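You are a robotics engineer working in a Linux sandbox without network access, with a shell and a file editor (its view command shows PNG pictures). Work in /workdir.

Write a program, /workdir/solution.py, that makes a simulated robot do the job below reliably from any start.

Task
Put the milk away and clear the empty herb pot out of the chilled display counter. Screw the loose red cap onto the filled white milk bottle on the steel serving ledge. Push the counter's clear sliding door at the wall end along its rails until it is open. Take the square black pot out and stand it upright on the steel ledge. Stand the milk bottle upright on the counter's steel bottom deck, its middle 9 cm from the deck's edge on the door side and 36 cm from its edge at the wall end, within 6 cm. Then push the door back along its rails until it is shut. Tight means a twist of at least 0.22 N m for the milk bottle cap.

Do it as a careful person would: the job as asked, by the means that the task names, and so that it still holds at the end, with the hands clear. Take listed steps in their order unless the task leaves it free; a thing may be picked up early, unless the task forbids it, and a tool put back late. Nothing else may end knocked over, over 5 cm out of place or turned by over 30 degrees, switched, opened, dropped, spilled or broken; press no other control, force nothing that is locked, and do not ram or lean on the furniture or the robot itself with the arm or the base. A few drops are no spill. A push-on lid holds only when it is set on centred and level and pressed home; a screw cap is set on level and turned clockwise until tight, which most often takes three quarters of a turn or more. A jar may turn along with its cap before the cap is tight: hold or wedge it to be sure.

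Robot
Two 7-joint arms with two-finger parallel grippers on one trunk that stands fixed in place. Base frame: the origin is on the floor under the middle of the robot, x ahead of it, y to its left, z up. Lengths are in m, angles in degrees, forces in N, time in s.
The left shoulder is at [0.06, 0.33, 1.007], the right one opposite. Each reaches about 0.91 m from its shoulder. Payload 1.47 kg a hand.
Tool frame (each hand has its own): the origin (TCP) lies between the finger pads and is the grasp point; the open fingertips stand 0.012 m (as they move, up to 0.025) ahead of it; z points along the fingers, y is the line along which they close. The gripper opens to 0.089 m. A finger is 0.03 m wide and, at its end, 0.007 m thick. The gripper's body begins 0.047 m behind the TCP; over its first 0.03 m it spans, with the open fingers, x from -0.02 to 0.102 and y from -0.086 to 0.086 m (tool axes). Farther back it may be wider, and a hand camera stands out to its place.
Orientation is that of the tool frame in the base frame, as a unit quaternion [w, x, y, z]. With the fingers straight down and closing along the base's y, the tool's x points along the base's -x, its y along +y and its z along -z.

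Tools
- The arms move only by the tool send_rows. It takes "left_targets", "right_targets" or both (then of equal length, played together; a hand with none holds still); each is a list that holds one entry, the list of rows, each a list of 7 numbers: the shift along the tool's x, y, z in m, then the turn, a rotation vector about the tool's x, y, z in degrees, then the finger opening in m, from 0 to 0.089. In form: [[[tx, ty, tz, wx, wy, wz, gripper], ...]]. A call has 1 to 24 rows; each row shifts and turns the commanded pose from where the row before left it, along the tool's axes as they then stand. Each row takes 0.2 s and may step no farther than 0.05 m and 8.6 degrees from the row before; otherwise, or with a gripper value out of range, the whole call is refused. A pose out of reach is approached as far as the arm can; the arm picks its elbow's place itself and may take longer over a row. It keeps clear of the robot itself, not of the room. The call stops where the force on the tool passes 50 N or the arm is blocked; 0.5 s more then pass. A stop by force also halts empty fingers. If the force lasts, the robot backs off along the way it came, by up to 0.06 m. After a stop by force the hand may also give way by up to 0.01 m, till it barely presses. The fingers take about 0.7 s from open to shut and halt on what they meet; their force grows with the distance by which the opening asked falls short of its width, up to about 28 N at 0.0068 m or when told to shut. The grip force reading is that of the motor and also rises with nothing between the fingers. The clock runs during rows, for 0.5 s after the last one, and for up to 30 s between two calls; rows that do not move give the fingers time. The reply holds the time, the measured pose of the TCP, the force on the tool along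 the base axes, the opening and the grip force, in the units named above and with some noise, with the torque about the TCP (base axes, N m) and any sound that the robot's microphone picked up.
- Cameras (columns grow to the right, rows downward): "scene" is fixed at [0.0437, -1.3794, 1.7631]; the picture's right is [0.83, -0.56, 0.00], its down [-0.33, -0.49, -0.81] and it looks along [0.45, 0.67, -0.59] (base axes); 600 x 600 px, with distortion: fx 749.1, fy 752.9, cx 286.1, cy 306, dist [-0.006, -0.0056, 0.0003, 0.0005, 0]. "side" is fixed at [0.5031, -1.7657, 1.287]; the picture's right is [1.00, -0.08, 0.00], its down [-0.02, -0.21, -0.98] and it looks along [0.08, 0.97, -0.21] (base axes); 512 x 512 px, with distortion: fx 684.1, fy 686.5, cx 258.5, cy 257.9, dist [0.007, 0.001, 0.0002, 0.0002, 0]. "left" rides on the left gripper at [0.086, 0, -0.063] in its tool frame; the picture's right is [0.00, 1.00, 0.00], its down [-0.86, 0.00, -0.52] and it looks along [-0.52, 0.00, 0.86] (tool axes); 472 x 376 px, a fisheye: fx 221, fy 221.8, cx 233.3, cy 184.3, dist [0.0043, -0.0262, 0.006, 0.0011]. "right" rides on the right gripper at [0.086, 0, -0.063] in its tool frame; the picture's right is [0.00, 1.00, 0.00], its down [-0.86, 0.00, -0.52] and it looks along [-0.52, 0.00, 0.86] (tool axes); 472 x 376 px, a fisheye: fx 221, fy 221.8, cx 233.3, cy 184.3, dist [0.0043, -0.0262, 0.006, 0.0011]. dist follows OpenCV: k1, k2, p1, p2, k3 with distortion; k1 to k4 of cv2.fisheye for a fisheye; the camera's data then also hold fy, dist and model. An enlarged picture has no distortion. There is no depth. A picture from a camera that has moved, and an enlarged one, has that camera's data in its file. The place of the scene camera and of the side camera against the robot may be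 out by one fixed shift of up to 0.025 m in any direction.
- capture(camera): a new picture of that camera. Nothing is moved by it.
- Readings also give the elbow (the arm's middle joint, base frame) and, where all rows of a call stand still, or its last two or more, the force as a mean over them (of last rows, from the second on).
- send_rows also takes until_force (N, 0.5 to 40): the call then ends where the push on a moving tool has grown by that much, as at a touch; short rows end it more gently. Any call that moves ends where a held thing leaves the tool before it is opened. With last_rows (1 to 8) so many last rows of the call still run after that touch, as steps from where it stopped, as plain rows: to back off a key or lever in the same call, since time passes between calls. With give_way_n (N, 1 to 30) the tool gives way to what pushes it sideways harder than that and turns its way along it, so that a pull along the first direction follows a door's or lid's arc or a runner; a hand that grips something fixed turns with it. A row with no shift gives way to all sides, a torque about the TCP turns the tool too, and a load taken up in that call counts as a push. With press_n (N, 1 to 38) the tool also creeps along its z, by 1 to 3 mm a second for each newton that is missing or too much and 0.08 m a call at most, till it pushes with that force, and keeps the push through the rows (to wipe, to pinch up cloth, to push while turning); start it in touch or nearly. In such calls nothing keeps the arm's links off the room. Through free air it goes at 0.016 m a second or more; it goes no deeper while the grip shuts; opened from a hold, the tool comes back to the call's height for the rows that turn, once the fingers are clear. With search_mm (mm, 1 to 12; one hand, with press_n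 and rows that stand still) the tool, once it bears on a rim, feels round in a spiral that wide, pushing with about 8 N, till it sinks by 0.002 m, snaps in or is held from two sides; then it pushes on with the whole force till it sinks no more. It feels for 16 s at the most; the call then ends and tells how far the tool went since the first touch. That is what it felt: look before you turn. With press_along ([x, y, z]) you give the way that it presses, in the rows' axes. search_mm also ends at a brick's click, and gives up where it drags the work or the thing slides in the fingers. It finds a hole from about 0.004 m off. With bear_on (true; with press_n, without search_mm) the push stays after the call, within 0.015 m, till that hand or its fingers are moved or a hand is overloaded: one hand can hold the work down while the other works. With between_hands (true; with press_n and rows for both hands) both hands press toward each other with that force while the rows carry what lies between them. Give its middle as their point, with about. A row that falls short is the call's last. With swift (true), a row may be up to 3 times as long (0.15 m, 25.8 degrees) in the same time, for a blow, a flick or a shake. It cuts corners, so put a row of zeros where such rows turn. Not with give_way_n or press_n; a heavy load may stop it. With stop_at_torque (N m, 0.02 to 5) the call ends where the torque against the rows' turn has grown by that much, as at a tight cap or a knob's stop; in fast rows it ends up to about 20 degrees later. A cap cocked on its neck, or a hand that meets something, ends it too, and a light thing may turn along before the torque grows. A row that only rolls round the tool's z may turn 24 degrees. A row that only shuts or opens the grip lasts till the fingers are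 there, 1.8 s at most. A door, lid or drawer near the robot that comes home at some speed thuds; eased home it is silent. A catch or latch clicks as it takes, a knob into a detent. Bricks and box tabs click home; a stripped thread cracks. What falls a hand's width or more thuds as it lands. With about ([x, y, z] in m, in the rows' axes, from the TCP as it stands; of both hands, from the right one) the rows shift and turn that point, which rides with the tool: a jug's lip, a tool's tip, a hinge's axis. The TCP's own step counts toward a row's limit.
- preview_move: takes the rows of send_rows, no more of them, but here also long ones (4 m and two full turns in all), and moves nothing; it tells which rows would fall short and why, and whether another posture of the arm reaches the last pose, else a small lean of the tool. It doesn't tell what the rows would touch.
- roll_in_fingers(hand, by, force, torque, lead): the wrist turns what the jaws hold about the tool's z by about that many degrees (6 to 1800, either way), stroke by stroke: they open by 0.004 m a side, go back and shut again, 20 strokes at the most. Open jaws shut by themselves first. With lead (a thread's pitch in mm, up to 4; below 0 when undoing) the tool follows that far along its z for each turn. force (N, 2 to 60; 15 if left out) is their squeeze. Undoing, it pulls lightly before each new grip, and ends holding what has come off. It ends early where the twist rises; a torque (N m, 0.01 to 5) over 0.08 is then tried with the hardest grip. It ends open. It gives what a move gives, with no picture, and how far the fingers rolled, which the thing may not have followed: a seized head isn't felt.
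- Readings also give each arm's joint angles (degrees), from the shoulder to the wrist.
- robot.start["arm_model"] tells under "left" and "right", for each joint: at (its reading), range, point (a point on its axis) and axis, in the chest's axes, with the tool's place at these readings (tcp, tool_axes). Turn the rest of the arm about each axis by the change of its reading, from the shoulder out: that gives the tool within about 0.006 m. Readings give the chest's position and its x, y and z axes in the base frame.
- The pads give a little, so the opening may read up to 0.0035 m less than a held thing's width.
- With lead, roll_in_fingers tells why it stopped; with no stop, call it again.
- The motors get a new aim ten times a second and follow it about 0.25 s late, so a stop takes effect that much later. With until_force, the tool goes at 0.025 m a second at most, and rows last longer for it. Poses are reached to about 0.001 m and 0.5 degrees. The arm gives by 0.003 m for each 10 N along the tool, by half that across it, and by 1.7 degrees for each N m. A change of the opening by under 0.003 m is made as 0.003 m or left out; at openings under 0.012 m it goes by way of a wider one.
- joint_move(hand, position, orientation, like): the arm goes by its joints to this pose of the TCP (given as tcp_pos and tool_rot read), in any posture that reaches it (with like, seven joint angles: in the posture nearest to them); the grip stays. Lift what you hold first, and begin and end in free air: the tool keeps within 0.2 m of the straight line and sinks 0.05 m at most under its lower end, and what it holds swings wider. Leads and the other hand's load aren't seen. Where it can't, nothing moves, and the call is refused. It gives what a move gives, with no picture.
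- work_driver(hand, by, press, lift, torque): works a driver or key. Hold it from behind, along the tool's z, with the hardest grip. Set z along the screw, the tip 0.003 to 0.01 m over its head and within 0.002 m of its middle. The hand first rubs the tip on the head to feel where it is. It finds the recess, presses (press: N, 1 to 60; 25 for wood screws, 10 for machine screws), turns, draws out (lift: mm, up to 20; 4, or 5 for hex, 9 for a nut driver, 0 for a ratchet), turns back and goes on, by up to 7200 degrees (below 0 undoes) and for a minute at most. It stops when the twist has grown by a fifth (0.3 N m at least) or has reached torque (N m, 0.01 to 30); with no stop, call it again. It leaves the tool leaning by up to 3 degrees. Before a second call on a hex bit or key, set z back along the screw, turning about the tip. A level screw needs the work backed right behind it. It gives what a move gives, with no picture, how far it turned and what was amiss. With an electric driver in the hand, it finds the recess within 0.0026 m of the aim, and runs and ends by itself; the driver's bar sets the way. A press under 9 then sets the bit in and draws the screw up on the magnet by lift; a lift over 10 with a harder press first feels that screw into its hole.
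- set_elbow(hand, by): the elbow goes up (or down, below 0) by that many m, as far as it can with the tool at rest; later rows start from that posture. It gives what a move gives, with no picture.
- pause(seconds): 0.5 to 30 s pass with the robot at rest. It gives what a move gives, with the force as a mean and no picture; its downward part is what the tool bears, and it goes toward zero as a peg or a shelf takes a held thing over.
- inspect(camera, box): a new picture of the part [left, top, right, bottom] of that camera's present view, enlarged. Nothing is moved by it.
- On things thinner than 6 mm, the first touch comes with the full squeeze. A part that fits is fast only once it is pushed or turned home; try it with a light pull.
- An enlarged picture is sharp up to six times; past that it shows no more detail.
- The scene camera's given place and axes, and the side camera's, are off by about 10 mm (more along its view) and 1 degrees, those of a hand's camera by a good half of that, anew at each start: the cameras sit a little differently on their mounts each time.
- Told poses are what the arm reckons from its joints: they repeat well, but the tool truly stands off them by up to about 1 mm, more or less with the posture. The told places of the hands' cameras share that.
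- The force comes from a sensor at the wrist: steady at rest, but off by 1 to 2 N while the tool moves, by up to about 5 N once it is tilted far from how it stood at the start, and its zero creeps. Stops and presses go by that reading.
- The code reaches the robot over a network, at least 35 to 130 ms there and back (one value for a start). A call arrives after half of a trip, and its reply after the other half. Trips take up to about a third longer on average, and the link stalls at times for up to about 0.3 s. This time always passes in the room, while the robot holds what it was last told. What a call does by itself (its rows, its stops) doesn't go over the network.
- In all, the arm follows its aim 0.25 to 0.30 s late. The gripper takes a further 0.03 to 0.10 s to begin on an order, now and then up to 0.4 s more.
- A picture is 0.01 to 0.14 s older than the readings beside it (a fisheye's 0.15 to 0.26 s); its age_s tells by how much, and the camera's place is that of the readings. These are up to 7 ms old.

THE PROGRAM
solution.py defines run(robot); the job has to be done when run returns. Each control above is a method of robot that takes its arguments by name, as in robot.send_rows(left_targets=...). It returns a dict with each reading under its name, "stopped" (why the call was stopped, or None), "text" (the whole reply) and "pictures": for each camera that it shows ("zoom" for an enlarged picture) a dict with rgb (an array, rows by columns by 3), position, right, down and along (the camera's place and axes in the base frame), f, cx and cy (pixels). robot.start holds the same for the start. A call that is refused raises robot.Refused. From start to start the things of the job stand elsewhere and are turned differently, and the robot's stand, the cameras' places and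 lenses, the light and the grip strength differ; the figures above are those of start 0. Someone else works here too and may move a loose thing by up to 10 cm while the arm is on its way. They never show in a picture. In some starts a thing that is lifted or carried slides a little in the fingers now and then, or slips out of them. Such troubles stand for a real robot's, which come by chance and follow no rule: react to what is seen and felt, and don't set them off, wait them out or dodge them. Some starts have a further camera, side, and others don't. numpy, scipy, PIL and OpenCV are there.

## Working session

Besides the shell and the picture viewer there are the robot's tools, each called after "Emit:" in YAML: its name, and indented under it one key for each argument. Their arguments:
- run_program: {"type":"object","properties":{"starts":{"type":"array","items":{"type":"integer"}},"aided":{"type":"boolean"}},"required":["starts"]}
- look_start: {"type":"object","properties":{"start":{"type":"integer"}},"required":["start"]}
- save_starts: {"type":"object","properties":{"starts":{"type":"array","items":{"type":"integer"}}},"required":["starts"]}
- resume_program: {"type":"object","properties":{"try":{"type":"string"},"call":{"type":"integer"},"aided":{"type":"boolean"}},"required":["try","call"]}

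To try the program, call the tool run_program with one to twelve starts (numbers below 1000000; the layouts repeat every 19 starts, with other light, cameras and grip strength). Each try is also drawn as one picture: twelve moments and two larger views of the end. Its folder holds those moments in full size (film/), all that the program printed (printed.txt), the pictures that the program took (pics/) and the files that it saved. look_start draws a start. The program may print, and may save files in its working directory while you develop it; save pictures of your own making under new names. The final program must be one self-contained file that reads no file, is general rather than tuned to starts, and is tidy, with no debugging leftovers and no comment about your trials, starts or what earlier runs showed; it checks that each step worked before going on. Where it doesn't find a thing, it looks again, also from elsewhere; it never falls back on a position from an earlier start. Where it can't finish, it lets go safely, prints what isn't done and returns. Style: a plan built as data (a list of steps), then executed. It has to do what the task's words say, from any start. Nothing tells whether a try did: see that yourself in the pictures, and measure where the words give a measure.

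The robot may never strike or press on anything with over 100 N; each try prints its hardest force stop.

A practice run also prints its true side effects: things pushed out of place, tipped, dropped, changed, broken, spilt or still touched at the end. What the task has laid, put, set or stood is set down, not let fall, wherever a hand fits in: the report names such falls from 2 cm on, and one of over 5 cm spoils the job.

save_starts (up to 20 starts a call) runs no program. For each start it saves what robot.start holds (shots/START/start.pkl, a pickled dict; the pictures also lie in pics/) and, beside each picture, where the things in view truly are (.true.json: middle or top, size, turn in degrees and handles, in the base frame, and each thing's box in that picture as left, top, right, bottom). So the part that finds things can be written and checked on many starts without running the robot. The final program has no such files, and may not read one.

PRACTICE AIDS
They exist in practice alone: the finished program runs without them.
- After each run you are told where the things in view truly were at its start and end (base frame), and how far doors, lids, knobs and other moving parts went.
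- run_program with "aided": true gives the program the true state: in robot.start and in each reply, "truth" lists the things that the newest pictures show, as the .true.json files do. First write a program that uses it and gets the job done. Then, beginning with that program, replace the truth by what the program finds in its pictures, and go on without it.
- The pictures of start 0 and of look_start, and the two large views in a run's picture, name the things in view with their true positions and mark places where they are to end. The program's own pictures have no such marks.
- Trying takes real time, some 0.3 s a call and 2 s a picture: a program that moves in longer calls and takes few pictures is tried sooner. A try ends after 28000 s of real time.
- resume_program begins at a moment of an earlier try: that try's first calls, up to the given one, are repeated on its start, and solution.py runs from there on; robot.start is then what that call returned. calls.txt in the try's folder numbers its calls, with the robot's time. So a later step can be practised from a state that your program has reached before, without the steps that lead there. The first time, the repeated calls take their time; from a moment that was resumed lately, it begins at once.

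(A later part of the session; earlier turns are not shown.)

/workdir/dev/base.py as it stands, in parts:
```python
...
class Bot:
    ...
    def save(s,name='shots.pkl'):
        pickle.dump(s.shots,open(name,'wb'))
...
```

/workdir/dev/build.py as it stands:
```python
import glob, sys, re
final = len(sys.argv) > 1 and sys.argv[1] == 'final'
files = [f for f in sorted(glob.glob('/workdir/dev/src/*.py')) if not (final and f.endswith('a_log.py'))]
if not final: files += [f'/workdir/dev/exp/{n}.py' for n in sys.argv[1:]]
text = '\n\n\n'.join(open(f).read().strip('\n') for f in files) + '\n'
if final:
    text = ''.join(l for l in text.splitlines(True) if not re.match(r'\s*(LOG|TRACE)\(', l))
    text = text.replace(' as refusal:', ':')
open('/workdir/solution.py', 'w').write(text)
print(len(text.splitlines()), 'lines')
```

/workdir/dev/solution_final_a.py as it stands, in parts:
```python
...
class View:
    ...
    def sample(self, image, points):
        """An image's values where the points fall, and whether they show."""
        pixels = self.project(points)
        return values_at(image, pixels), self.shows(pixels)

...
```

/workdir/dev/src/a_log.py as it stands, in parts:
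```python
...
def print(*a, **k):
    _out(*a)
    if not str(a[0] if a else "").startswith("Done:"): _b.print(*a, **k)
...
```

Emit:
run_program:
  starts: [212,213,214,215,216,217,218,219,220,221,222,223]

```text
start 212: the program ran to its end; ended at 413 s after 254 calls; force stops 0; side effects: none; picture: runs/024_start212/film.png
truly, at the start (base frame, m): milk bottle middle [0.542, -0.038, 0.825], turned -1.0 degrees; wall end sliding door middle [0.774, 0.001, 0.964], slid to 0.0 (shut 0.0, open 0.54); square herb pot middle [0.805, -0.03, 0.755], turned -137.0 degrees; steel serving ledge top [0.555, -0.312, 0.71], turned 0.0 degrees; display counter deck top [0.93, -0.312, 0.68], turned 0.0 degrees
truly, at the end (base frame, m): milk bottle middle [0.802, -0.085, 0.795], turned -3.0 degrees; wall end sliding door middle [0.774, 0.001, 0.964], slid to -0.0 (shut 0.0, open 0.54); square herb pot middle [0.554, 0.212, 0.785], turned -148.0 degrees; steel serving ledge top [0.555, -0.312, 0.71], turned 0.0 degrees; display counter deck top [0.93, -0.312, 0.68], turned 0.0 degrees
truly, parts that move: wall end sliding door slides from 0 (shut) to 540 (open) mm: 0 at the start, 0 to 539.5 on the way, -0 at the end; aisle end sliding door slides from 0 (shut) to 540 (open) mm: 0 at the start, 0 to 0 on the way, 0 at the end; swing stopper turns from 0 (shut) to 125 (open) degrees: 116.4 at the start, 116.4 to 116.4 on the way, 116.4 at the end; swing stopper turns from 0 (shut) to 125 (open) degrees: 115.4 at the start, 115.4 to 115.4 on the way, 115.4 at the end; swing stopper turns from 0 (shut) to 125 (open) degrees: 116.4 at the start, 116.4 to 116.4 on the way, 116.4 at the end
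Done: find the counter
Done: find the cap and the bottle
Done: screw the cap onto the milk bottle
Done: see that the capped bottle stands
Done: push the door open
Done: stand the herb pot on the ledge
Done: stand the milk on the deck
Done: push the door shut
Done: see that the pot still stands on the ledge
Done: take the hands clear

start 213: the program ran to its end; ended at 403 s after 238 calls; force stops 0; side effects: none; picture: runs/024_start213/film.png
truly, at the start (base frame, m): milk bottle middle [0.536, -0.118, 0.825], turned 163.0 degrees; wall end sliding door middle [0.774, -0.049, 0.964], slid to 0.0 (shut 0.0, open 0.54); square herb pot middle [0.798, -0.147, 0.755], turned -176.0 degrees; steel serving ledge top [0.555, -0.363, 0.71], turned 0.0 degrees; display counter deck top [0.93, -0.363, 0.68], turned 0.0 degrees
truly, at the end (base frame, m): milk bottle middle [0.803, -0.134, 0.795], turned -169.0 degrees; wall end sliding door middle [0.774, -0.049, 0.964], slid to -0.0 (shut 0.0, open 0.54); square herb pot middle [0.557, 0.163, 0.785], turned -155.0 degrees; steel serving ledge top [0.555, -0.363, 0.71], turned 0.0 degrees; display counter deck top [0.93, -0.363, 0.68], turned 0.0 degrees; plastic tub middle [0.656, 0.665, 1.022], turned 62.0 degrees
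truly, parts that move: wall end sliding door slides from 0 (shut) to 540 (open) mm: 0 at the start, 0 to 539.5 on the way, -0 at the end; aisle end sliding door slides from 0 (shut) to 540 (open) mm: 0 at the start, 0 to 0 on the way, 0 at the end; swing stopper turns from 0 (shut) to 125 (open) degrees: 116.4 at the start, 116.4 to 116.4 on the way, 116.4 at the end; swing stopper turns from 0 (shut) to 125 (open) degrees: 115.4 at the start, 115.4 to 115.4 on the way, 115.4 at the end; swing stopper turns from 0 (shut) to 125 (open) degrees: 120.4 at the start, 120.4 to 120.4 on the way, 120.4 at the end
Done: find the counter
Done: find the cap and the bottle
Done: screw the cap onto the milk bottle
Done: see that the capped bottle stands
Done: push the door open
Done: stand the herb pot on the ledge
Done: stand the milk on the deck
Done: push the door shut
Done: see that the pot still stands on the ledge
Done: take the hands clear

start 214: the program ran to its end; ended at 305 s after 198 calls; force stops 0; side effects: none; picture: runs/024_start214/film.png
truly, at the start (base frame, m): milk bottle middle [0.583, -0.031, 0.825], turned -6.0 degrees; wall end sliding door middle [0.774, 0.051, 0.964], slid to 0.0 (shut 0.0, open 0.54); square herb pot middle [0.841, 0.127, 0.755], turned 178.0 degrees; steel serving ledge top [0.555, -0.263, 0.71], turned 0.0 degrees; display counter deck top [0.93, -0.263, 0.68], turned 0.0 degrees
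truly, at the end (base frame, m): milk bottle middle [0.801, -0.032, 0.795], turned -5.0 degrees; wall end sliding door middle [0.774, 0.051, 0.964], slid to -0.0 (shut 0.0, open 0.54); square herb pot middle [0.552, 0.262, 0.785], turned -143.0 degrees; steel serving ledge top [0.555, -0.263, 0.71], turned 0.0 degrees; display counter deck top [0.93, -0.263, 0.68], turned 0.0 degrees
truly, parts that move: wall end sliding door slides from 0 (shut) to 540 (open) mm: 0 at the start, 0 to 539.5 on the way, -0 at the end; aisle end sliding door slides from 0 (shut) to 540 (open) mm: 0 at the start, 0 to 0 on the way, 0 at the end; swing stopper turns from 0 (shut) to 125 (open) degrees: 116.4 at the start, 116.4 to 116.4 on the way, 116.4 at the end; swing stopper turns from 0 (shut) to 125 (open) degrees: 120.4 at the start, 120.4 to 120.4 on the way, 120.4 at the end; swing stopper turns from 0 (shut) to 125 (open) degrees: 116.4 at the start, 116.4 to 116.4 on the way, 116.4 at the end
Done: find the counter
Done: find the cap and the bottle
Done: screw the cap onto the milk bottle
Done: see that the capped bottle stands
Done: push the door open
Done: stand the herb pot on the ledge
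Done: stand the milk on the deck
Done: push the door shut
Done: see that the pot still stands on the ledge
Done: take the hands clear

start 215: the program ran to its end; ended at 372 s after 225 calls; force stops 0; side effects: none; picture: runs/024_start215/film.png
truly, at the start (base frame, m): milk bottle middle [0.572, -0.088, 0.825], turned -1.0 degrees; wall end sliding door middle [0.774, -0.049, 0.964], slid to 0.0 (shut 0.0, open 0.54); square herb pot middle [0.76, -0.146, 0.755], turned -101.0 degrees; steel serving ledge top [0.555, -0.363, 0.71], turned 0.0 degrees; display counter deck top [0.93, -0.363, 0.68], turned 0.0 degrees
truly, at the end (base frame, m): milk bottle middle [0.801, -0.13, 0.795], turned -18.0 degrees; wall end sliding door middle [0.774, -0.049, 0.964], slid to -0.0 (shut 0.0, open 0.54); square herb pot middle [0.557, 0.162, 0.785], turned -63.0 degrees; steel serving ledge top [0.555, -0.363, 0.71], turned 0.0 degrees; display counter deck top [0.93, -0.363, 0.68], turned 0.0 degrees; plastic tub middle [0.656, 0.665, 1.022], turned 62.0 degrees
truly, parts that move: wall end sliding door slides from 0 (shut) to 540 (open) mm: 0 at the start, 0 to 539.5 on the way, -0 at the end; aisle end sliding door slides from 0 (shut) to 540 (open) mm: 0 at the start, 0 to 0 on the way, 0 at the end; counter power switch turns from -10 (shut) to 10 (open) degrees: 10 at the start, 10 to 10 on the way, 10 at the end; counter light switch turns from -10 (shut) to 10 (open) degrees: 10 at the start, 10 to 10 on the way, 10 at the end; swing stopper turns from 0 (shut) to 125 (open) degrees: 116.4 at the start, 116.4 to 116.4 on the way, 116.4 at the end; swing stopper turns from 0 (shut) to 125 (open) degrees: 115.4 at the start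, 115.4 to 115.4 on the way, 115.4 at the end; swing stopper turns from 0 (shut) to 125 (open) degrees: 120.4 at the start, 120.4 to 120.4 on the way, 120.4 at the end; swing stopper turns from 0 (shut) to 125 (open) degrees: 116.4 at the start, 116.4 to 116.4 on the way, 116.4 at the end
Done: find the counter
Done: find the cap and the bottle
Done: screw the cap onto the milk bottle
Done: see that the capped bottle stands
Done: push the door open
Done: stand the herb pot on the ledge
Done: stand the milk on the deck
Done: push the door shut
Done: see that the pot still stands on the ledge
Done: take the hands clear

start 216: the program ran to its end; ended at 375 s after 237 calls; force stops 0; side effects: none; picture: runs/024_start216/film.png
truly, at the start (base frame, m): milk bottle middle [0.623, -0.154, 0.825], turned -58.0 degrees; wall end sliding door middle [0.824, -0.049, 0.964], slid to 0.0 (shut 0.0, open 0.54); square herb pot middle [0.803, 0.204, 0.755], turned 148.0 degrees; steel serving ledge top [0.605, -0.363, 0.71], turned 0.0 degrees; display counter deck top [0.98, -0.363, 0.68], turned 0.0 degrees
truly, at the end (base frame, m): milk bottle middle [0.853, -0.132, 0.795], turned -48.0 degrees; wall end sliding door middle [0.824, -0.049, 0.964], slid to -0.0 (shut 0.0, open 0.54); square herb pot middle [0.605, 0.166, 0.785], turned 147.0 degrees; steel serving ledge top [0.605, -0.363, 0.71], turned 0.0 degrees; display counter deck top [0.98, -0.363, 0.68], turned 0.0 degrees
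truly, parts that move: wall end sliding door slides from 0 (shut) to 540 (open) mm: 0 at the start, 0 to 539.5 on the way, -0 at the end; aisle end sliding door slides from 0 (shut) to 540 (open) mm: 0 at the start, 0 to 0 on the way, 0 at the end; swing stopper turns from 0 (shut) to 125 (open) degrees: 116.4 at the start, 116.4 to 116.4 on the way, 116.4 at the end; swing stopper turns from 0 (shut) to 125 (open) degrees: 116.4 at the start, 116.4 to 116.4 on the way, 116.4 at the end; swing stopper turns from 0 (shut) to 125 (open) degrees: 120.4 at the start, 120.4 to 120.4 on the way, 120.4 at the end; swing stopper turns from 0 (shut) to 125 (open) degrees: 115.4 at the start, 115.4 to 115.4 on the way, 115.4 at the end
Done: find the counter
Done: find the cap and the bottle
Done: screw the cap onto the milk bottle
Done: see that the capped bottle stands
Done: push the door open
Done: stand the herb pot on the ledge
Done: stand the milk on the deck
Done: push the door shut
Done: see that the pot still stands on the ledge
Done: take the hands clear

start 217: the program ran to its end; ended at 383 s after 226 calls; force stops 0; side effects: none; picture: runs/024_start217/film.png
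truly, at the start (base frame, m): milk bottle middle [0.575, -0.098, 0.825], turned 110.0 degrees; wall end sliding door middle [0.774, 0.001, 0.964], slid to 0.0 (shut 0.0, open 0.54); square herb pot middle [0.869, 0.021, 0.755], turned -141.0 degrees; steel serving ledge top [0.555, -0.312, 0.71], turned 0.0 degrees; display counter deck top [0.93, -0.312, 0.68], turned 0.0 degrees; milk bottle cap middle [0.55, -0.25, 0.718], turned 0.0 degrees
truly, at the end (base frame, m): milk bottle middle [0.803, -0.082, 0.795], turned 109.0 degrees; wall end sliding door middle [0.774, 0.001, 0.964], slid to -0.0 (shut 0.0, open 0.54); square herb pot middle [0.553, 0.213, 0.785], turned -141.0 degrees; steel serving ledge top [0.555, -0.312, 0.71], turned 0.0 degrees; display counter deck top [0.93, -0.312, 0.68], turned 0.0 degrees
truly, parts that move: wall end sliding door slides from 0 (shut) to 540 (open) mm: 0 at the start, 0 to 539.5 on the way, -0 at the end; aisle end sliding door slides from 0 (shut) to 540 (open) mm: 0 at the start, 0 to 0 on the way, 0 at the end; swing stopper turns from 0 (shut) to 125 (open) degrees: 116.4 at the start, 116.4 to 116.4 on the way, 116.4 at the end; swing stopper turns from 0 (shut) to 125 (open) degrees: 116.4 at the start, 116.4 to 116.4 on the way, 116.4 at the end; swing stopper turns from 0 (shut) to 125 (open) degrees: 115.4 at the start, 115.4 to 115.4 on the way, 115.4 at the end; swing stopper turns from 0 (shut) to 125 (open) degrees: 120.4 at the start, 120.4 to 120.4 on the way, 120.4 at the end
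Done: find the counter
Done: find the cap and the bottle
Done: screw the cap onto the milk bottle
Done: see that the capped bottle stands
Done: push the door open
Done: stand the herb pot on the ledge
Done: stand the milk on the deck
Done: push the door shut
Done: see that the pot still stands on the ledge
Done: take the hands clear

start 218: the program ran to its end; ended at 382 s after 245 calls; force stops 0; side effects: none; picture: runs/024_start218/film.png
truly, at the start (base frame, m): milk bottle middle [0.57, 0.023, 0.825], turned -150.0 degrees; wall end sliding door middle [0.774, 0.051, 0.964], slid to 0.0 (shut 0.0, open 0.54); square herb pot middle [0.768, -0.095, 0.755], turned -159.0 degrees; steel serving ledge top [0.555, -0.263, 0.71], turned 0.0 degrees
truly, at the end (base frame, m): milk bottle middle [0.8, -0.032, 0.795], turned -127.0 degrees; wall end sliding door middle [0.774, 0.051, 0.964], slid to -0.0 (shut 0.0, open 0.54); square herb pot middle [0.555, 0.26, 0.785], turned -143.0 degrees; steel serving ledge top [0.555, -0.263, 0.71], turned 0.0 degrees; display counter deck top [0.93, -0.263, 0.68], turned 0.0 degrees
truly, parts that move: wall end sliding door slides from 0 (shut) to 540 (open) mm: 0 at the start, 0 to 539.5 on the way, -0 at the end; aisle end sliding door slides from 0 (shut) to 540 (open) mm: 0 at the start, 0 to 0 on the way, 0 at the end; swing stopper turns from 0 (shut) to 125 (open) degrees: 116.4 at the start, 116.4 to 116.4 on the way, 116.4 at the end
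Done: find the counter
Done: find the cap and the bottle
Done: screw the cap onto the milk bottle
Done: see that the capped bottle stands
Done: push the door open
Done: stand the herb pot on the ledge
Done: stand the milk on the deck
Done: push the door shut
Done: see that the pot still stands on the ledge
Done: take the hands clear

start 219: the program ran to its end; ended at 353 s after 222 calls; force stops 0; side effects: none; picture: runs/024_start219/film.png
truly, at the start (base frame, m): milk bottle middle [0.535, -0.099, 0.825], turned 152.0 degrees; wall end sliding door middle [0.774, 0.051, 0.964], slid to 0.0 (shut 0.0, open 0.54); square herb pot middle [0.839, 0.171, 0.755], turned -69.0 degrees; steel serving ledge top [0.555, -0.263, 0.71], turned 0.0 degrees; display counter deck top [0.93, -0.263, 0.68], turned 0.0 degrees
truly, at the end (base frame, m): milk bottle middle [0.805, -0.031, 0.795], turned 153.0 degrees; wall end sliding door middle [0.774, 0.051, 0.964], slid to -0.0 (shut 0.0, open 0.54); square herb pot middle [0.558, 0.265, 0.785], turned -51.0 degrees; steel serving ledge top [0.555, -0.263, 0.71], turned 0.0 degrees; display counter deck top [0.93, -0.263, 0.68], turned 0.0 degrees
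truly, parts that move: wall end sliding door slides from 0 (shut) to 540 (open) mm: 0 at the start, 0 to 539.5 on the way, -0 at the end; aisle end sliding door slides from 0 (shut) to 540 (open) mm: 0 at the start, 0 to 0 on the way, 0 at the end; counter power switch turns from -10 (shut) to 10 (open) degrees: 10 at the start, 10 to 10 on the way, 10 at the end; counter light switch turns from -10 (shut) to 10 (open) degrees: 10 at the start, 10 to 10 on the way, 10 at the end; swing stopper turns from 0 (shut) to 125 (open) degrees: 116.4 at the start, 116.4 to 116.4 on the way, 116.4 at the end; swing stopper turns from 0 (shut) to 125 (open) degrees: 115.4 at the start, 115.4 to 115.4 on the way, 115.4 at the end; swing stopper turns from 0 (shut) to 125 (open) degrees: 120.4 at the start, 120.4 to 120.4 on the way, 120.4 at the end; swing stopper turns from 0 (shut) to 125 (open) degrees: 115.4 at the start, 115.4 to 116.4 on the way, 116.4 at the end
Done: find the counter
Done: find the cap and the bottle
Done: screw the cap onto the milk bottle
Done: see that the capped bottle stands
Done: push the door open
Done: stand the herb pot on the ledge
Done: stand the milk on the deck
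Done: push the door shut
Done: see that the pot still stands on the ledge
Done: take the hands clear

start 220: the program ran to its end; ended at 467 s after 268 calls; force stops 0; side effects: none; picture: runs/024_start220/film.png
truly, at the start (base frame, m): milk bottle middle [0.545, -0.125, 0.825], turned -17.0 degrees; wall end sliding door middle [0.774, -0.049, 0.964], slid to 0.0 (shut 0.0, open 0.54); square herb pot middle [0.818, -0.129, 0.755], turned 66.0 degrees; steel serving ledge top [0.555, -0.363, 0.71], turned 0.0 degrees; display counter deck top [0.93, -0.363, 0.68], turned 0.0 degrees; milk bottle cap middle [0.55, -0.3, 0.718], turned 0.0 degrees
truly, at the end (base frame, m): milk bottle middle [0.802, -0.136, 0.795], turned 13.0 degrees; wall end sliding door middle [0.774, -0.049, 0.964], slid to -0.0 (shut 0.0, open 0.54); square herb pot middle [0.559, 0.163, 0.785], turned 90.0 degrees; steel serving ledge top [0.555, -0.363, 0.71], turned 0.0 degrees; display counter deck top [0.93, -0.363, 0.68], turned 0.0 degrees; plastic tub middle [0.656, 0.665, 1.022], turned 62.0 degrees
truly, parts that move: wall end sliding door slides from 0 (shut) to 540 (open) mm: 0 at the start, 0 to 539.5 on the way, -0 at the end; aisle end sliding door slides from 0 (shut) to 540 (open) mm: 0 at the start, 0 to 0 on the way, 0 at the end; swing stopper turns from 0 (shut) to 125 (open) degrees: 116.4 at the start, 116.4 to 116.4 on the way, 116.4 at the end
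Done: find the counter
Done: find the cap and the bottle
Trouble: the cap does not go onto the neck.
Done: screw the cap onto the milk bottle
Done: see that the capped bottle stands
Done: push the door open
Done: stand the herb pot on the ledge
Done: stand the milk on the deck
Done: push the door shut
Done: see that the pot still stands on the ledge
Done: take the hands clear

start 221: the program ran to its end; ended at 322 s after 201 calls; force stops 0; side effects: none; picture: runs/024_start221/film.png
truly, at the start (base frame, m): milk bottle middle [0.523, -0.098, 0.825], turned 7.0 degrees; wall end sliding door middle [0.774, 0.051, 0.964], slid to 0.0 (shut 0.0, open 0.54); square herb pot middle [0.774, 0.129, 0.755], turned -18.0 degrees; steel serving ledge top [0.555, -0.263, 0.71], turned 0.0 degrees; display counter deck top [0.93, -0.263, 0.68], turned 0.0 degrees; milk bottle cap middle [0.55, -0.2, 0.718], turned 0.0 degrees
truly, at the end (base frame, m): milk bottle middle [0.802, -0.034, 0.795], turned 24.0 degrees; wall end sliding door middle [0.774, 0.051, 0.964], slid to -0.0 (shut 0.0, open 0.54); square herb pot middle [0.556, 0.261, 0.785], turned -29.0 degrees; steel serving ledge top [0.555, -0.263, 0.71], turned 0.0 degrees; display counter deck top [0.93, -0.263, 0.68], turned 0.0 degrees
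truly, parts that move: wall end sliding door slides from 0 (shut) to 540 (open) mm: 0 at the start, 0 to 539.5 on the way, -0 at the end; aisle end sliding door slides from 0 (shut) to 540 (open) mm: 0 at the start, 0 to 0 on the way, 0 at the end; counter power switch turns from -10 (shut) to 10 (open) degrees: 10 at the start, 10 to 10 on the way, 10 at the end; counter light switch turns from -10 (shut) to 10 (open) degrees: 10 at the start, 10 to 10 on the way, 10 at the end; swing stopper turns from 0 (shut) to 125 (open) degrees: 116.4 at the start, 116.4 to 116.4 on the way, 116.4 at the end; swing stopper turns from 0 (shut) to 125 (open) degrees: 115.4 at the start, 115.4 to 115.4 on the way, 115.4 at the end; swing stopper turns from 0 (shut) to 125 (open) degrees: 116.4 at the start, 116.4 to 116.4 on the way, 116.4 at the end
Done: find the counter
Done: find the cap and the bottle
Done: screw the cap onto the milk bottle
Done: see that the capped bottle stands
Done: push the door open
Done: stand the herb pot on the ledge
Done: stand the milk on the deck
Done: push the door shut
Done: see that the pot still stands on the ledge
Done: take the hands clear

start 222: the program ran to its end; ended at 515 s after 312 calls; force stops 0; side effects: none; picture: runs/024_start222/film.png
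truly, at the start (base frame, m): milk bottle middle [0.538, 0.238, 0.825], turned -157.0 degrees; wall end sliding door middle [0.582, 0.513, 0.964], slid to 0.0 (shut 0.0, open 0.54); square herb pot middle [0.684, 0.597, 0.755], turned -48.0 degrees; steel serving ledge top [0.649, 0.136, 0.71], turned 45.0 degrees; display counter deck top [0.914, 0.401, 0.68], turned 45.0 degrees; milk bottle cap middle [0.601, 0.177, 0.718], turned 45.0 degrees
truly, at the end (base frame, m): milk bottle middle [0.657, 0.477, 0.795], turned 153.0 degrees; wall end sliding door middle [0.582, 0.513, 0.964], slid to -0.0 (shut 0.0, open 0.54); square herb pot middle [0.705, 0.079, 0.785], turned -111.0 degrees; steel serving ledge top [0.649, 0.136, 0.71], turned 45.0 degrees; display counter deck top [0.914, 0.401, 0.68], turned 45.0 degrees; milk bottle cap middle [0.657, 0.477, 0.905], turned 76.0 degrees
truly, parts that move: wall end sliding door slides from 0 (shut) to 540 (open) mm: 0 at the start, 0 to 539.5 on the way, -0 at the end; aisle end sliding door slides from 0 (shut) to 540 (open) mm: 0 at the start, 0 to 0 on the way, 0 at the end; swing stopper turns from 0 (shut) to 125 (open) degrees: 116.4 at the start, 116.4 to 116.4 on the way, 116.4 at the end; swing stopper turns from 0 (shut) to 125 (open) degrees: 115.4 at the start, 115.4 to 115.4 on the way, 115.4 at the end; swing stopper turns from 0 (shut) to 125 (open) degrees: 120.4 at the start, 120.4 to 120.4 on the way, 120.4 at the end
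Done: find the counter
Done: find the cap and the bottle
Trouble: the cap does not go onto the neck.
Done: screw the cap onto the milk bottle
Done: see that the capped bottle stands
Done: push the door open
Done: stand the herb pot on the ledge
Done: stand the milk on the deck
Done: push the door shut
Done: see that the pot still stands on the ledge
Done: take the hands clear

start 223: the program ran to its end; ended at 339 s after 210 calls; force stops 0; side effects: none; picture: runs/024_start223/film.png
truly, at the start (base frame, m): milk bottle middle [0.543, -0.088, 0.825], turned -43.0 degrees; wall end sliding door middle [0.774, 0.051, 0.964], slid to 0.0 (shut 0.0, open 0.54); square herb pot middle [0.743, -0.026, 0.755], turned -105.0 degrees; steel serving ledge top [0.555, -0.263, 0.71], turned 0.0 degrees; display counter deck top [0.93, -0.263, 0.68], turned 0.0 degrees; milk bottle cap middle [0.55, -0.2, 0.718], turned 0.0 degrees
truly, at the end (base frame, m): milk bottle middle [0.803, -0.03, 0.795], turned -43.0 degrees; wall end sliding door middle [0.774, 0.051, 0.964], slid to -0.0 (shut 0.0, open 0.54); square herb pot middle [0.556, 0.264, 0.785], turned -118.0 degrees; steel serving ledge top [0.555, -0.263, 0.71], turned 0.0 degrees; display counter deck top [0.93, -0.263, 0.68], turned 0.0 degrees
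truly, parts that move: wall end sliding door slides from 0 (shut) to 540 (open) mm: 0 at the start, 0 to 539.5 on the way, -0 at the end; aisle end sliding door slides from 0 (shut) to 540 (open) mm: 0 at the start, 0 to 0 on the way, 0 at the end; counter power switch turns from -10 (shut) to 10 (open) degrees: 10 at the start, 10 to 10 on the way, 10 at the end; counter light switch turns from -10 (shut) to 10 (open) degrees: 10 at the start, 10 to 10 on the way, 10 at the end; swing stopper turns from 0 (shut) to 125 (open) degrees: 116.4 at the start, 116.4 to 116.4 on the way, 116.4 at the end; swing stopper turns from 0 (shut) to 125 (open) degrees: 115.4 at the start, 115.4 to 115.4 on the way, 115.4 at the end; swing stopper turns from 0 (shut) to 125 (open) degrees: 120.4 at the start, 120.4 to 120.4 on the way, 120.4 at the end; swing stopper turns from 0 (shut) to 125 (open) degrees: 116.4 at the start, 116.4 to 116.4 on the way, 116.4 at the end
Done: find the counter
Done: find the cap and the bottle
Done: screw the cap onto the milk bottle
Done: see that the capped bottle stands
Done: push the door open
Done: stand the herb pot on the ledge
Done: stand the milk on the deck
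Done: push the door shut
Done: see that the pot still stands on the ledge
Done: take the hands clear
```

```bash
cd /workdir; for s in 220 222; do echo == $s; awk '{printf "%s:%s:%s ", $1,$2,substr($4,1,4)} END{print ""}' runs/024_start$s/calls.txt | cut -d' ' -f60-150; ls runs/024_start$s/pics | grep png | sed -n 28,60p | tr '\n' ' '; echo; done; python dev/build.py
```

```text
== 220
60:80.0:join 61:81.8:join 62:83.5:join 63:84.6:send 64:84.7:insp 65:90.1:send 66:90.2:insp 67:93.9:send 68:95.5:send 69:96.6:send 70:96.7:insp 71:96.8:insp 72:98.9:send 73:101.5:send 74:102.8:send 75:102.9:insp 76:103.0:insp 77:104.7:send 78:122.0:send 79:123.3:send 80:124.6:send 81:126.8:send 82:129.0:send 83:131.9:send 84:134.7:send 85:136.4:send 86:137.5:send 87:138.7:send 88:139.8:send 89:141.4:send 90:143.0:send 91:145.1:send 92:146.5:send 93:148.9:send 94:150.7:send 95:153.3:join 96:155.1:join 97:156.8:join 98:157.8:join 99:159.2:send 100:159.3:insp 101:163.0:send 102:166.4:send 103:166.5:insp 104:169.2:send 105:170.8:send 106:173.3:send 107:175.7:send 108:177.6:send 109:179.4:send 110:182.2:join 111:184.1:join 112:185.9:join 113:186.9:send 114:187.0:insp 115:192.3:send 116:192.4:insp 117:197.1:send 118:198.5:send 119:199.5:send 120:199.6:insp 121:199.8:insp 122:201.7:send 123:204.3:send 124:205.8:send 125:205.9:insp 126:206.1:insp 127:207.7:send 128:212.8:send 129:218.6:send 130:224.1:send 131:228.0:send 132:229.0:send 133:230.1:send 134:231.1:send 135:232.1:send 136:233.2:send 137:234.2:send 138:235.2:send 139:236.3:send 140:238.1:send 141:239.5:send 142:241.7:send 143:243.4:send 144:245.2:send 145:245.3:insp 146:248.3:join 147:250.0:join 148:251.8:join 149:253.2:join 150:254.7:join
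054_zoom.png 059_zoom.png 063_zoom.png 077_zoom.png 080_zoom.png 085_zoom.png 086_zoom.png 091_zoom.png 092_zoom.png 121_zoom.png 125_zoom.png 138_zoom.png 140_zoom.png 145_zoom.png 146_zoom.png 150_zoom.png 151_zoom.png 173_zoom.png 197_right.png 198_zoom.png 203_zoom.png 205_zoom.png 208_right.png 210_right.png 213_right.png 215_right.png 220_zoom.png 225_zoom.png 227_zoom.png 230_right.png 232_right.png 234_right.png 237_right.png 
== 222
60:64.4:insp 61:68.1:send 62:69.8:send 63:70.1:capt 64:71.1:send 65:71.2:capt 66:72.5:send 67:72.5:capt 68:75.3:send 69:75.4:capt 70:78.0:send 71:79.4:send 72:81.0:send 73:83.1:send 74:83.2:insp 75:85.6:join 76:87.3:join 77:89.0:join 78:91.3:join 79:92.8:join 80:95.0:send 81:96.1:send 82:96.2:insp 83:100.0:send 84:103.4:send 85:103.5:insp 86:106.2:send 87:107.8:send 88:110.2:send 89:112.6:send 90:114.6:send 91:116.7:send 92:118.7:join 93:120.7:join 94:122.6:join 95:123.6:send 96:123.7:insp 97:128.9:send 98:129.0:insp 99:132.7:send 100:134.1:send 101:135.2:send 102:135.3:insp 103:135.4:insp 104:138.0:send 105:140.9:send 106:143.7:send 107:146.0:send 108:147.6:send 109:149.3:send 110:151.3:send 111:152.7:send 112:154.4:send 113:156.2:send 114:158.4:join 115:160.4:join 116:162.1:join 117:163.3:join 118:164.7:send 119:165.7:send 120:165.8:insp 121:167.9:join 122:168.0:insp 123:171.5:send 124:174.9:send 125:175.0:insp 126:177.5:send 127:179.1:send 128:181.5:send 129:184.0:send 130:186.2:send 131:188.2:join 132:190.1:join 133:191.8:join 134:192.9:send 135:193.0:insp 136:198.2:send 137:198.3:insp 138:202.0:send 139:203.4:send 140:203.5:insp 141:203.6:insp 142:205.6:send 143:208.2:send 144:213.6:send 145:219.0:send 146:223.0:send 147:224.0:send 148:225.1:send 149:226.1:send 150:227.2:send
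053_right.png 054_zoom.png 055_zoom.png 058_right.png 059_zoom.png 060_zoom.png 067_zoom.png 070_zoom.png 074_right.png 076_right.png 078_right.png 081_right.png 087_zoom.png 097_zoom.png 101_zoom.png 115_zoom.png 118_zoom.png 122_zoom.png 123_zoom.png 144_zoom.png 146_zoom.png 150_zoom.png 161_zoom.png 164_zoom.png 167_zoom.png 168_zoom.png 189_zoom.png 215_left.png 216_zoom.png 226_zoom.png 229_zoom.png 232_right.png 234_right.png 
1967 lines
```

Emit:
run_program:
  starts: [220,222]

```text
start 220: the program ran to its end; ended at 411 s after 254 calls; force stops 0; side effects: none; picture: runs/025_start220/film.png
truly, at the start (base frame, m): milk bottle middle [0.545, -0.125, 0.825], turned -17.0 degrees; wall end sliding door middle [0.774, -0.049, 0.964], slid to 0.0 (shut 0.0, open 0.54); square herb pot middle [0.818, -0.129, 0.755], turned 66.0 degrees; steel serving ledge top [0.555, -0.363, 0.71], turned 0.0 degrees; display counter deck top [0.93, -0.363, 0.68], turned 0.0 degrees; milk bottle cap middle [0.55, -0.3, 0.718], turned 0.0 degrees
truly, at the end (base frame, m): milk bottle middle [0.803, -0.136, 0.795], turned 6.0 degrees; wall end sliding door middle [0.774, -0.049, 0.964], slid to -0.0 (shut 0.0, open 0.54); square herb pot middle [0.559, 0.163, 0.785], turned 90.0 degrees; steel serving ledge top [0.555, -0.363, 0.71], turned 0.0 degrees; display counter deck top [0.93, -0.363, 0.68], turned 0.0 degrees; plastic tub middle [0.656, 0.665, 1.022], turned 62.0 degrees
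truly, parts that move: wall end sliding door slides from 0 (shut) to 540 (open) mm: 0 at the start, 0 to 539.5 on the way, -0 at the end; aisle end sliding door slides from 0 (shut) to 540 (open) mm: 0 at the start, 0 to 0 on the way, 0 at the end; swing stopper turns from 0 (shut) to 125 (open) degrees: 116.4 at the start, 116.4 to 116.4 on the way, 116.4 at the end

start 222: the program ran to its end; ended at 551 s after 326 calls; force stops 0; side effects: none; picture: runs/025_start222/film.png
truly, at the start (base frame, m): milk bottle middle [0.538, 0.238, 0.825], turned -157.0 degrees; wall end sliding door middle [0.582, 0.513, 0.964], slid to 0.0 (shut 0.0, open 0.54); square herb pot middle [0.684, 0.597, 0.755], turned -48.0 degrees; steel serving ledge top [0.649, 0.136, 0.71], turned 45.0 degrees; display counter deck top [0.914, 0.401, 0.68], turned 45.0 degrees; milk bottle cap middle [0.601, 0.177, 0.718], turned 45.0 degrees
truly, at the end (base frame, m): milk bottle middle [0.657, 0.477, 0.795], turned 147.0 degrees; wall end sliding door middle [0.582, 0.513, 0.964], slid to -0.0 (shut 0.0, open 0.54); square herb pot middle [0.702, 0.081, 0.785], turned -113.0 degrees; steel serving ledge top [0.649, 0.136, 0.71], turned 45.0 degrees; display counter deck top [0.914, 0.401, 0.68], turned 45.0 degrees; milk bottle cap middle [0.657, 0.477, 0.905], turned 63.0 degrees
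truly, parts that move: wall end sliding door slides from 0 (shut) to 540 (open) mm: 0 at the start, 0 to 539.5 on the way, -0 at the end; aisle end sliding door slides from 0 (shut) to 540 (open) mm: 0 at the start, 0 to 0 on the way, 0 at the end; swing stopper turns from 0 (shut) to 125 (open) degrees: 116.4 at the start, 116.4 to 116.4 on the way, 116.4 at the end; swing stopper turns from 0 (shut) to 125 (open) degrees: 115.4 at the start, 115.4 to 115.4 on the way, 115.4 at the end; swing stopper turns from 0 (shut) to 125 (open) degrees: 120.4 at the start, 120.4 to 120.4 on the way, 120.4 at the end
Trouble: the cap does not go onto the neck.
```

```bash
cd /workdir; for s in 220 222; do echo == $s; awk '/pick cap/{f=1} /Done: screw/{f=0} f' runs/025_start$s/log.txt | grep -v "joint n0" | sed 's/ q\[[^]]*\]//' | cut -c1-190 | grep -n "held cap\|seat\|Trouble\|pick\|sight\|press_n=7\|turned\|carry" | head -50; done
python - <<'E'
from PIL import Image
a=[f'/workdir/runs/024_start220/pics/{n}_zoom.png' for n in ('085','086','091','092','145','146','150','151')]
import glob
b=sorted(glob.glob('/workdir/runs/024_start222/pics/*_zoom.png'))
b=[p for p in b if p.split('/')[-1][:3] in ('118','122','123','167')]
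W=Image.new('RGB',(4*300,900))
for i,p in enumerate(a+b):
    W.paste(Image.open(p).resize((300,300)),((i%4)*300,(i//4)*300))
W.save('/tmp/m.png')
E
```

```text
== 220
1:   # pick cap right heading 120 dip 90 clearance 0.059 cost 0.21 [69, 14, -52, 98, 12, 73, -105]
3:   # sight right cap 0.8 [ 0.0607 -0.5726  0.7174] yaw 0 tilt 0 
6:   # sight right cap 0.78 [ 0.0608 -0.5729  0.7181] yaw 0 tilt 0 
13:   # pick bottle left heading -80 dip 10 clearance 0.057 cost 0.41 [57, 52, -32, 108, 135, 79, -145]
15:   # sight right bottle 0.61 [ 0.0552 -0.3976  0.8246] yaw 0 tilt 0 
17:   # sight right bottle 0.61 [ 0.0552 -0.3976  0.8246] yaw 0 tilt 0 
21:   # sight right bottle 0.61 [ 0.0552 -0.3976  0.8246] yaw 0 tilt 0 
22:   # held cap 0.94 [ 0.7 -0.9 25.8]
24:     99.5 r send_ n10 press_n=7 p[0.5464 -0.1264 0.957] F[-1.8 -0.7 7.7] T[-0.11 0.25 0.0] w0.0416 
25:   # seat [  0.9  -0.7 221.2]
36:   # turned 271.373249699496 twist 0.66 sunk 3.2
== 222
1:   # pick cap left heading 120 dip 90 clearance 0.06 cost 0.27 [-83, -45, 63, 122, 39, 84, 132]
4:   # sight left cap 0.93 [ 0.0643 -0.5758  0.7172] yaw 0 tilt 0 
7:   # sight left cap 0.78 [ 0.0627 -0.5764  0.7183] yaw 0 tilt 0 
14:   # pick bottle right heading 50 dip 10 clearance 0.057 cost 0.43 [61, 62, -20, 80, 130, 65, -138]
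16:   # sight left bottle 0.61 [ 0.0687 -0.3749  0.8246] yaw 15 tilt 0 
18:   # sight left bottle 0.61 [ 0.0686 -0.3747  0.8246] yaw 15 tilt 0 
22:   # sight left bottle 0.61 [ 0.0686 -0.3747  0.8247] yaw 15 tilt 0 
23:   # pick bottle right heading 50 dip 10 clearance 0.057 cost 0.0 [59, 62, -16, 79, 128, 62, -139]
25:   # sight left bottle 0.61 [ 0.0686 -0.3747  0.8247] yaw 15 tilt 0 
27:   # sight left bottle 0.61 [ 0.0686 -0.3747  0.8248] yaw 15 tilt 0 
31:   # sight left bottle 0.61 [ 0.0686 -0.3744  0.8246] yaw 15 tilt 0 
32:   # held cap 0.12 [-2.7 -3.8 24.6]
33:Trouble: the cap does not go onto the neck.
34:   # carry cap to [ 0.065 -0.264  0.71 ] clearance 0.021 cost 3.22 [-77, -46, 54, 143, 38, 73, 119]
45:   # pick cap left heading 140 dip 90 clearance 0.021 cost 0.72 [-88, -52, 63, 121, 45, 89, 147]
48:   # sight left cap 0.8 [ 0.0685 -0.2648  0.7174] yaw -15 tilt 0 
51:   # sight left cap 0.71 [ 0.0685 -0.2649  0.718 ] yaw -15 tilt 0 
57:   # pick bottle right heading 60 dip 10 clearance 0.057 cost 0.45 [54, 67, -15, 69, 116, 69, -133]
59:   # sight left bottle 0.61 [ 0.0684 -0.3738  0.8248] yaw 5 tilt 0 
61:   # sight left bottle 0.6 [ 0.0685 -0.3738  0.8248] yaw 5 tilt 0 
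65:   # sight left bottle 0.61 [ 0.0685 -0.3737  0.8248] yaw 5 tilt 0 
66:   # held cap 0.78 [ 0.6  2.2 24.7]
68:     226.4 l send_ n10 press_n=7 p[0.464 0.3267 0.9651] F[-2.0 -0.9 7.9] T[-0.13 0.0 -0.04] w0.0408 
69:   # seat [2.000e-01 7.000e-01 2.304e+02]
71:   # sight left bottle 0.61 [ 0.0684 -0.3738  0.8246] yaw 5 tilt 0 
72:   # held cap 0.8 [ 0.3  2.1 25. ]
74:     247.8 l send_ n10 press_n=7 search_=4 p[0.4652 0.3259 0.9557] F[-2.2 -2.9 8.3] T[-0.04 0.07 0.01] w0.0408 the left tool went since the first touch: [0.0004 0.0006 0.0]
75:   # seat [1.600e+00 1.000e-01 2.207e+02]
86:   # turned 268.88498528076303 twist 0.46 sunk 3.7
```

View /tmp/m.png

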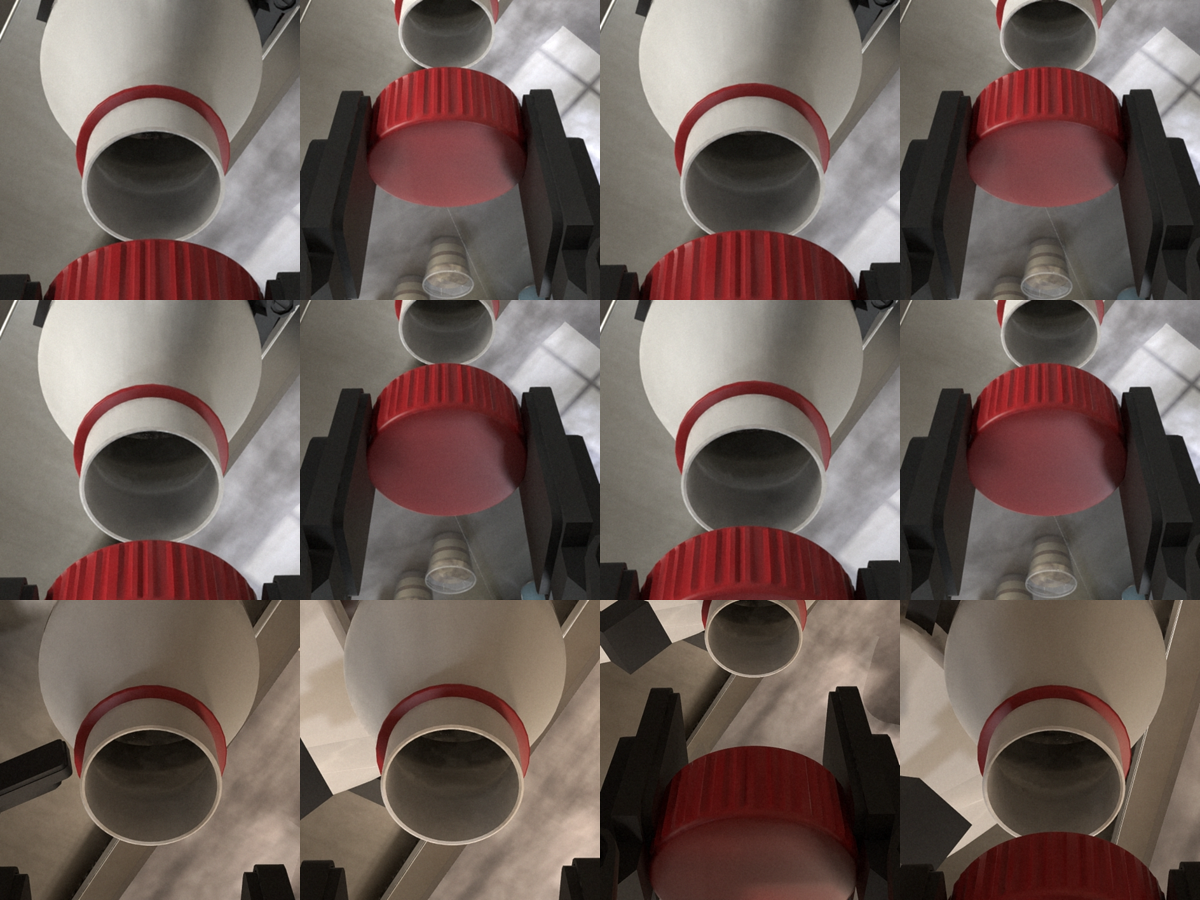

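```bash
cd /workdir; python dev/build.py final; md5sum solution.py dev/solution_final_a.py; python - <<'E'
import random
r=random.Random(7); s=r.sample(range(1000,999999),12); print(s,[x%19 for x in s])
E
```

```text
1898 lines
8fdef15bf138e4c30eaa80ccaa80cb84  solution.py
8fdef15bf138e4c30eaa80ccaa80cb84  dev/solution_final_a.py
[340563, 994908, 159176, 415002, 683554, 51631, 76954, 862168, 562913, 99702, 384452, 612097] [7, 11, 13, 4, 10, 8, 4, 5, 0, 9, 6, 12]
```

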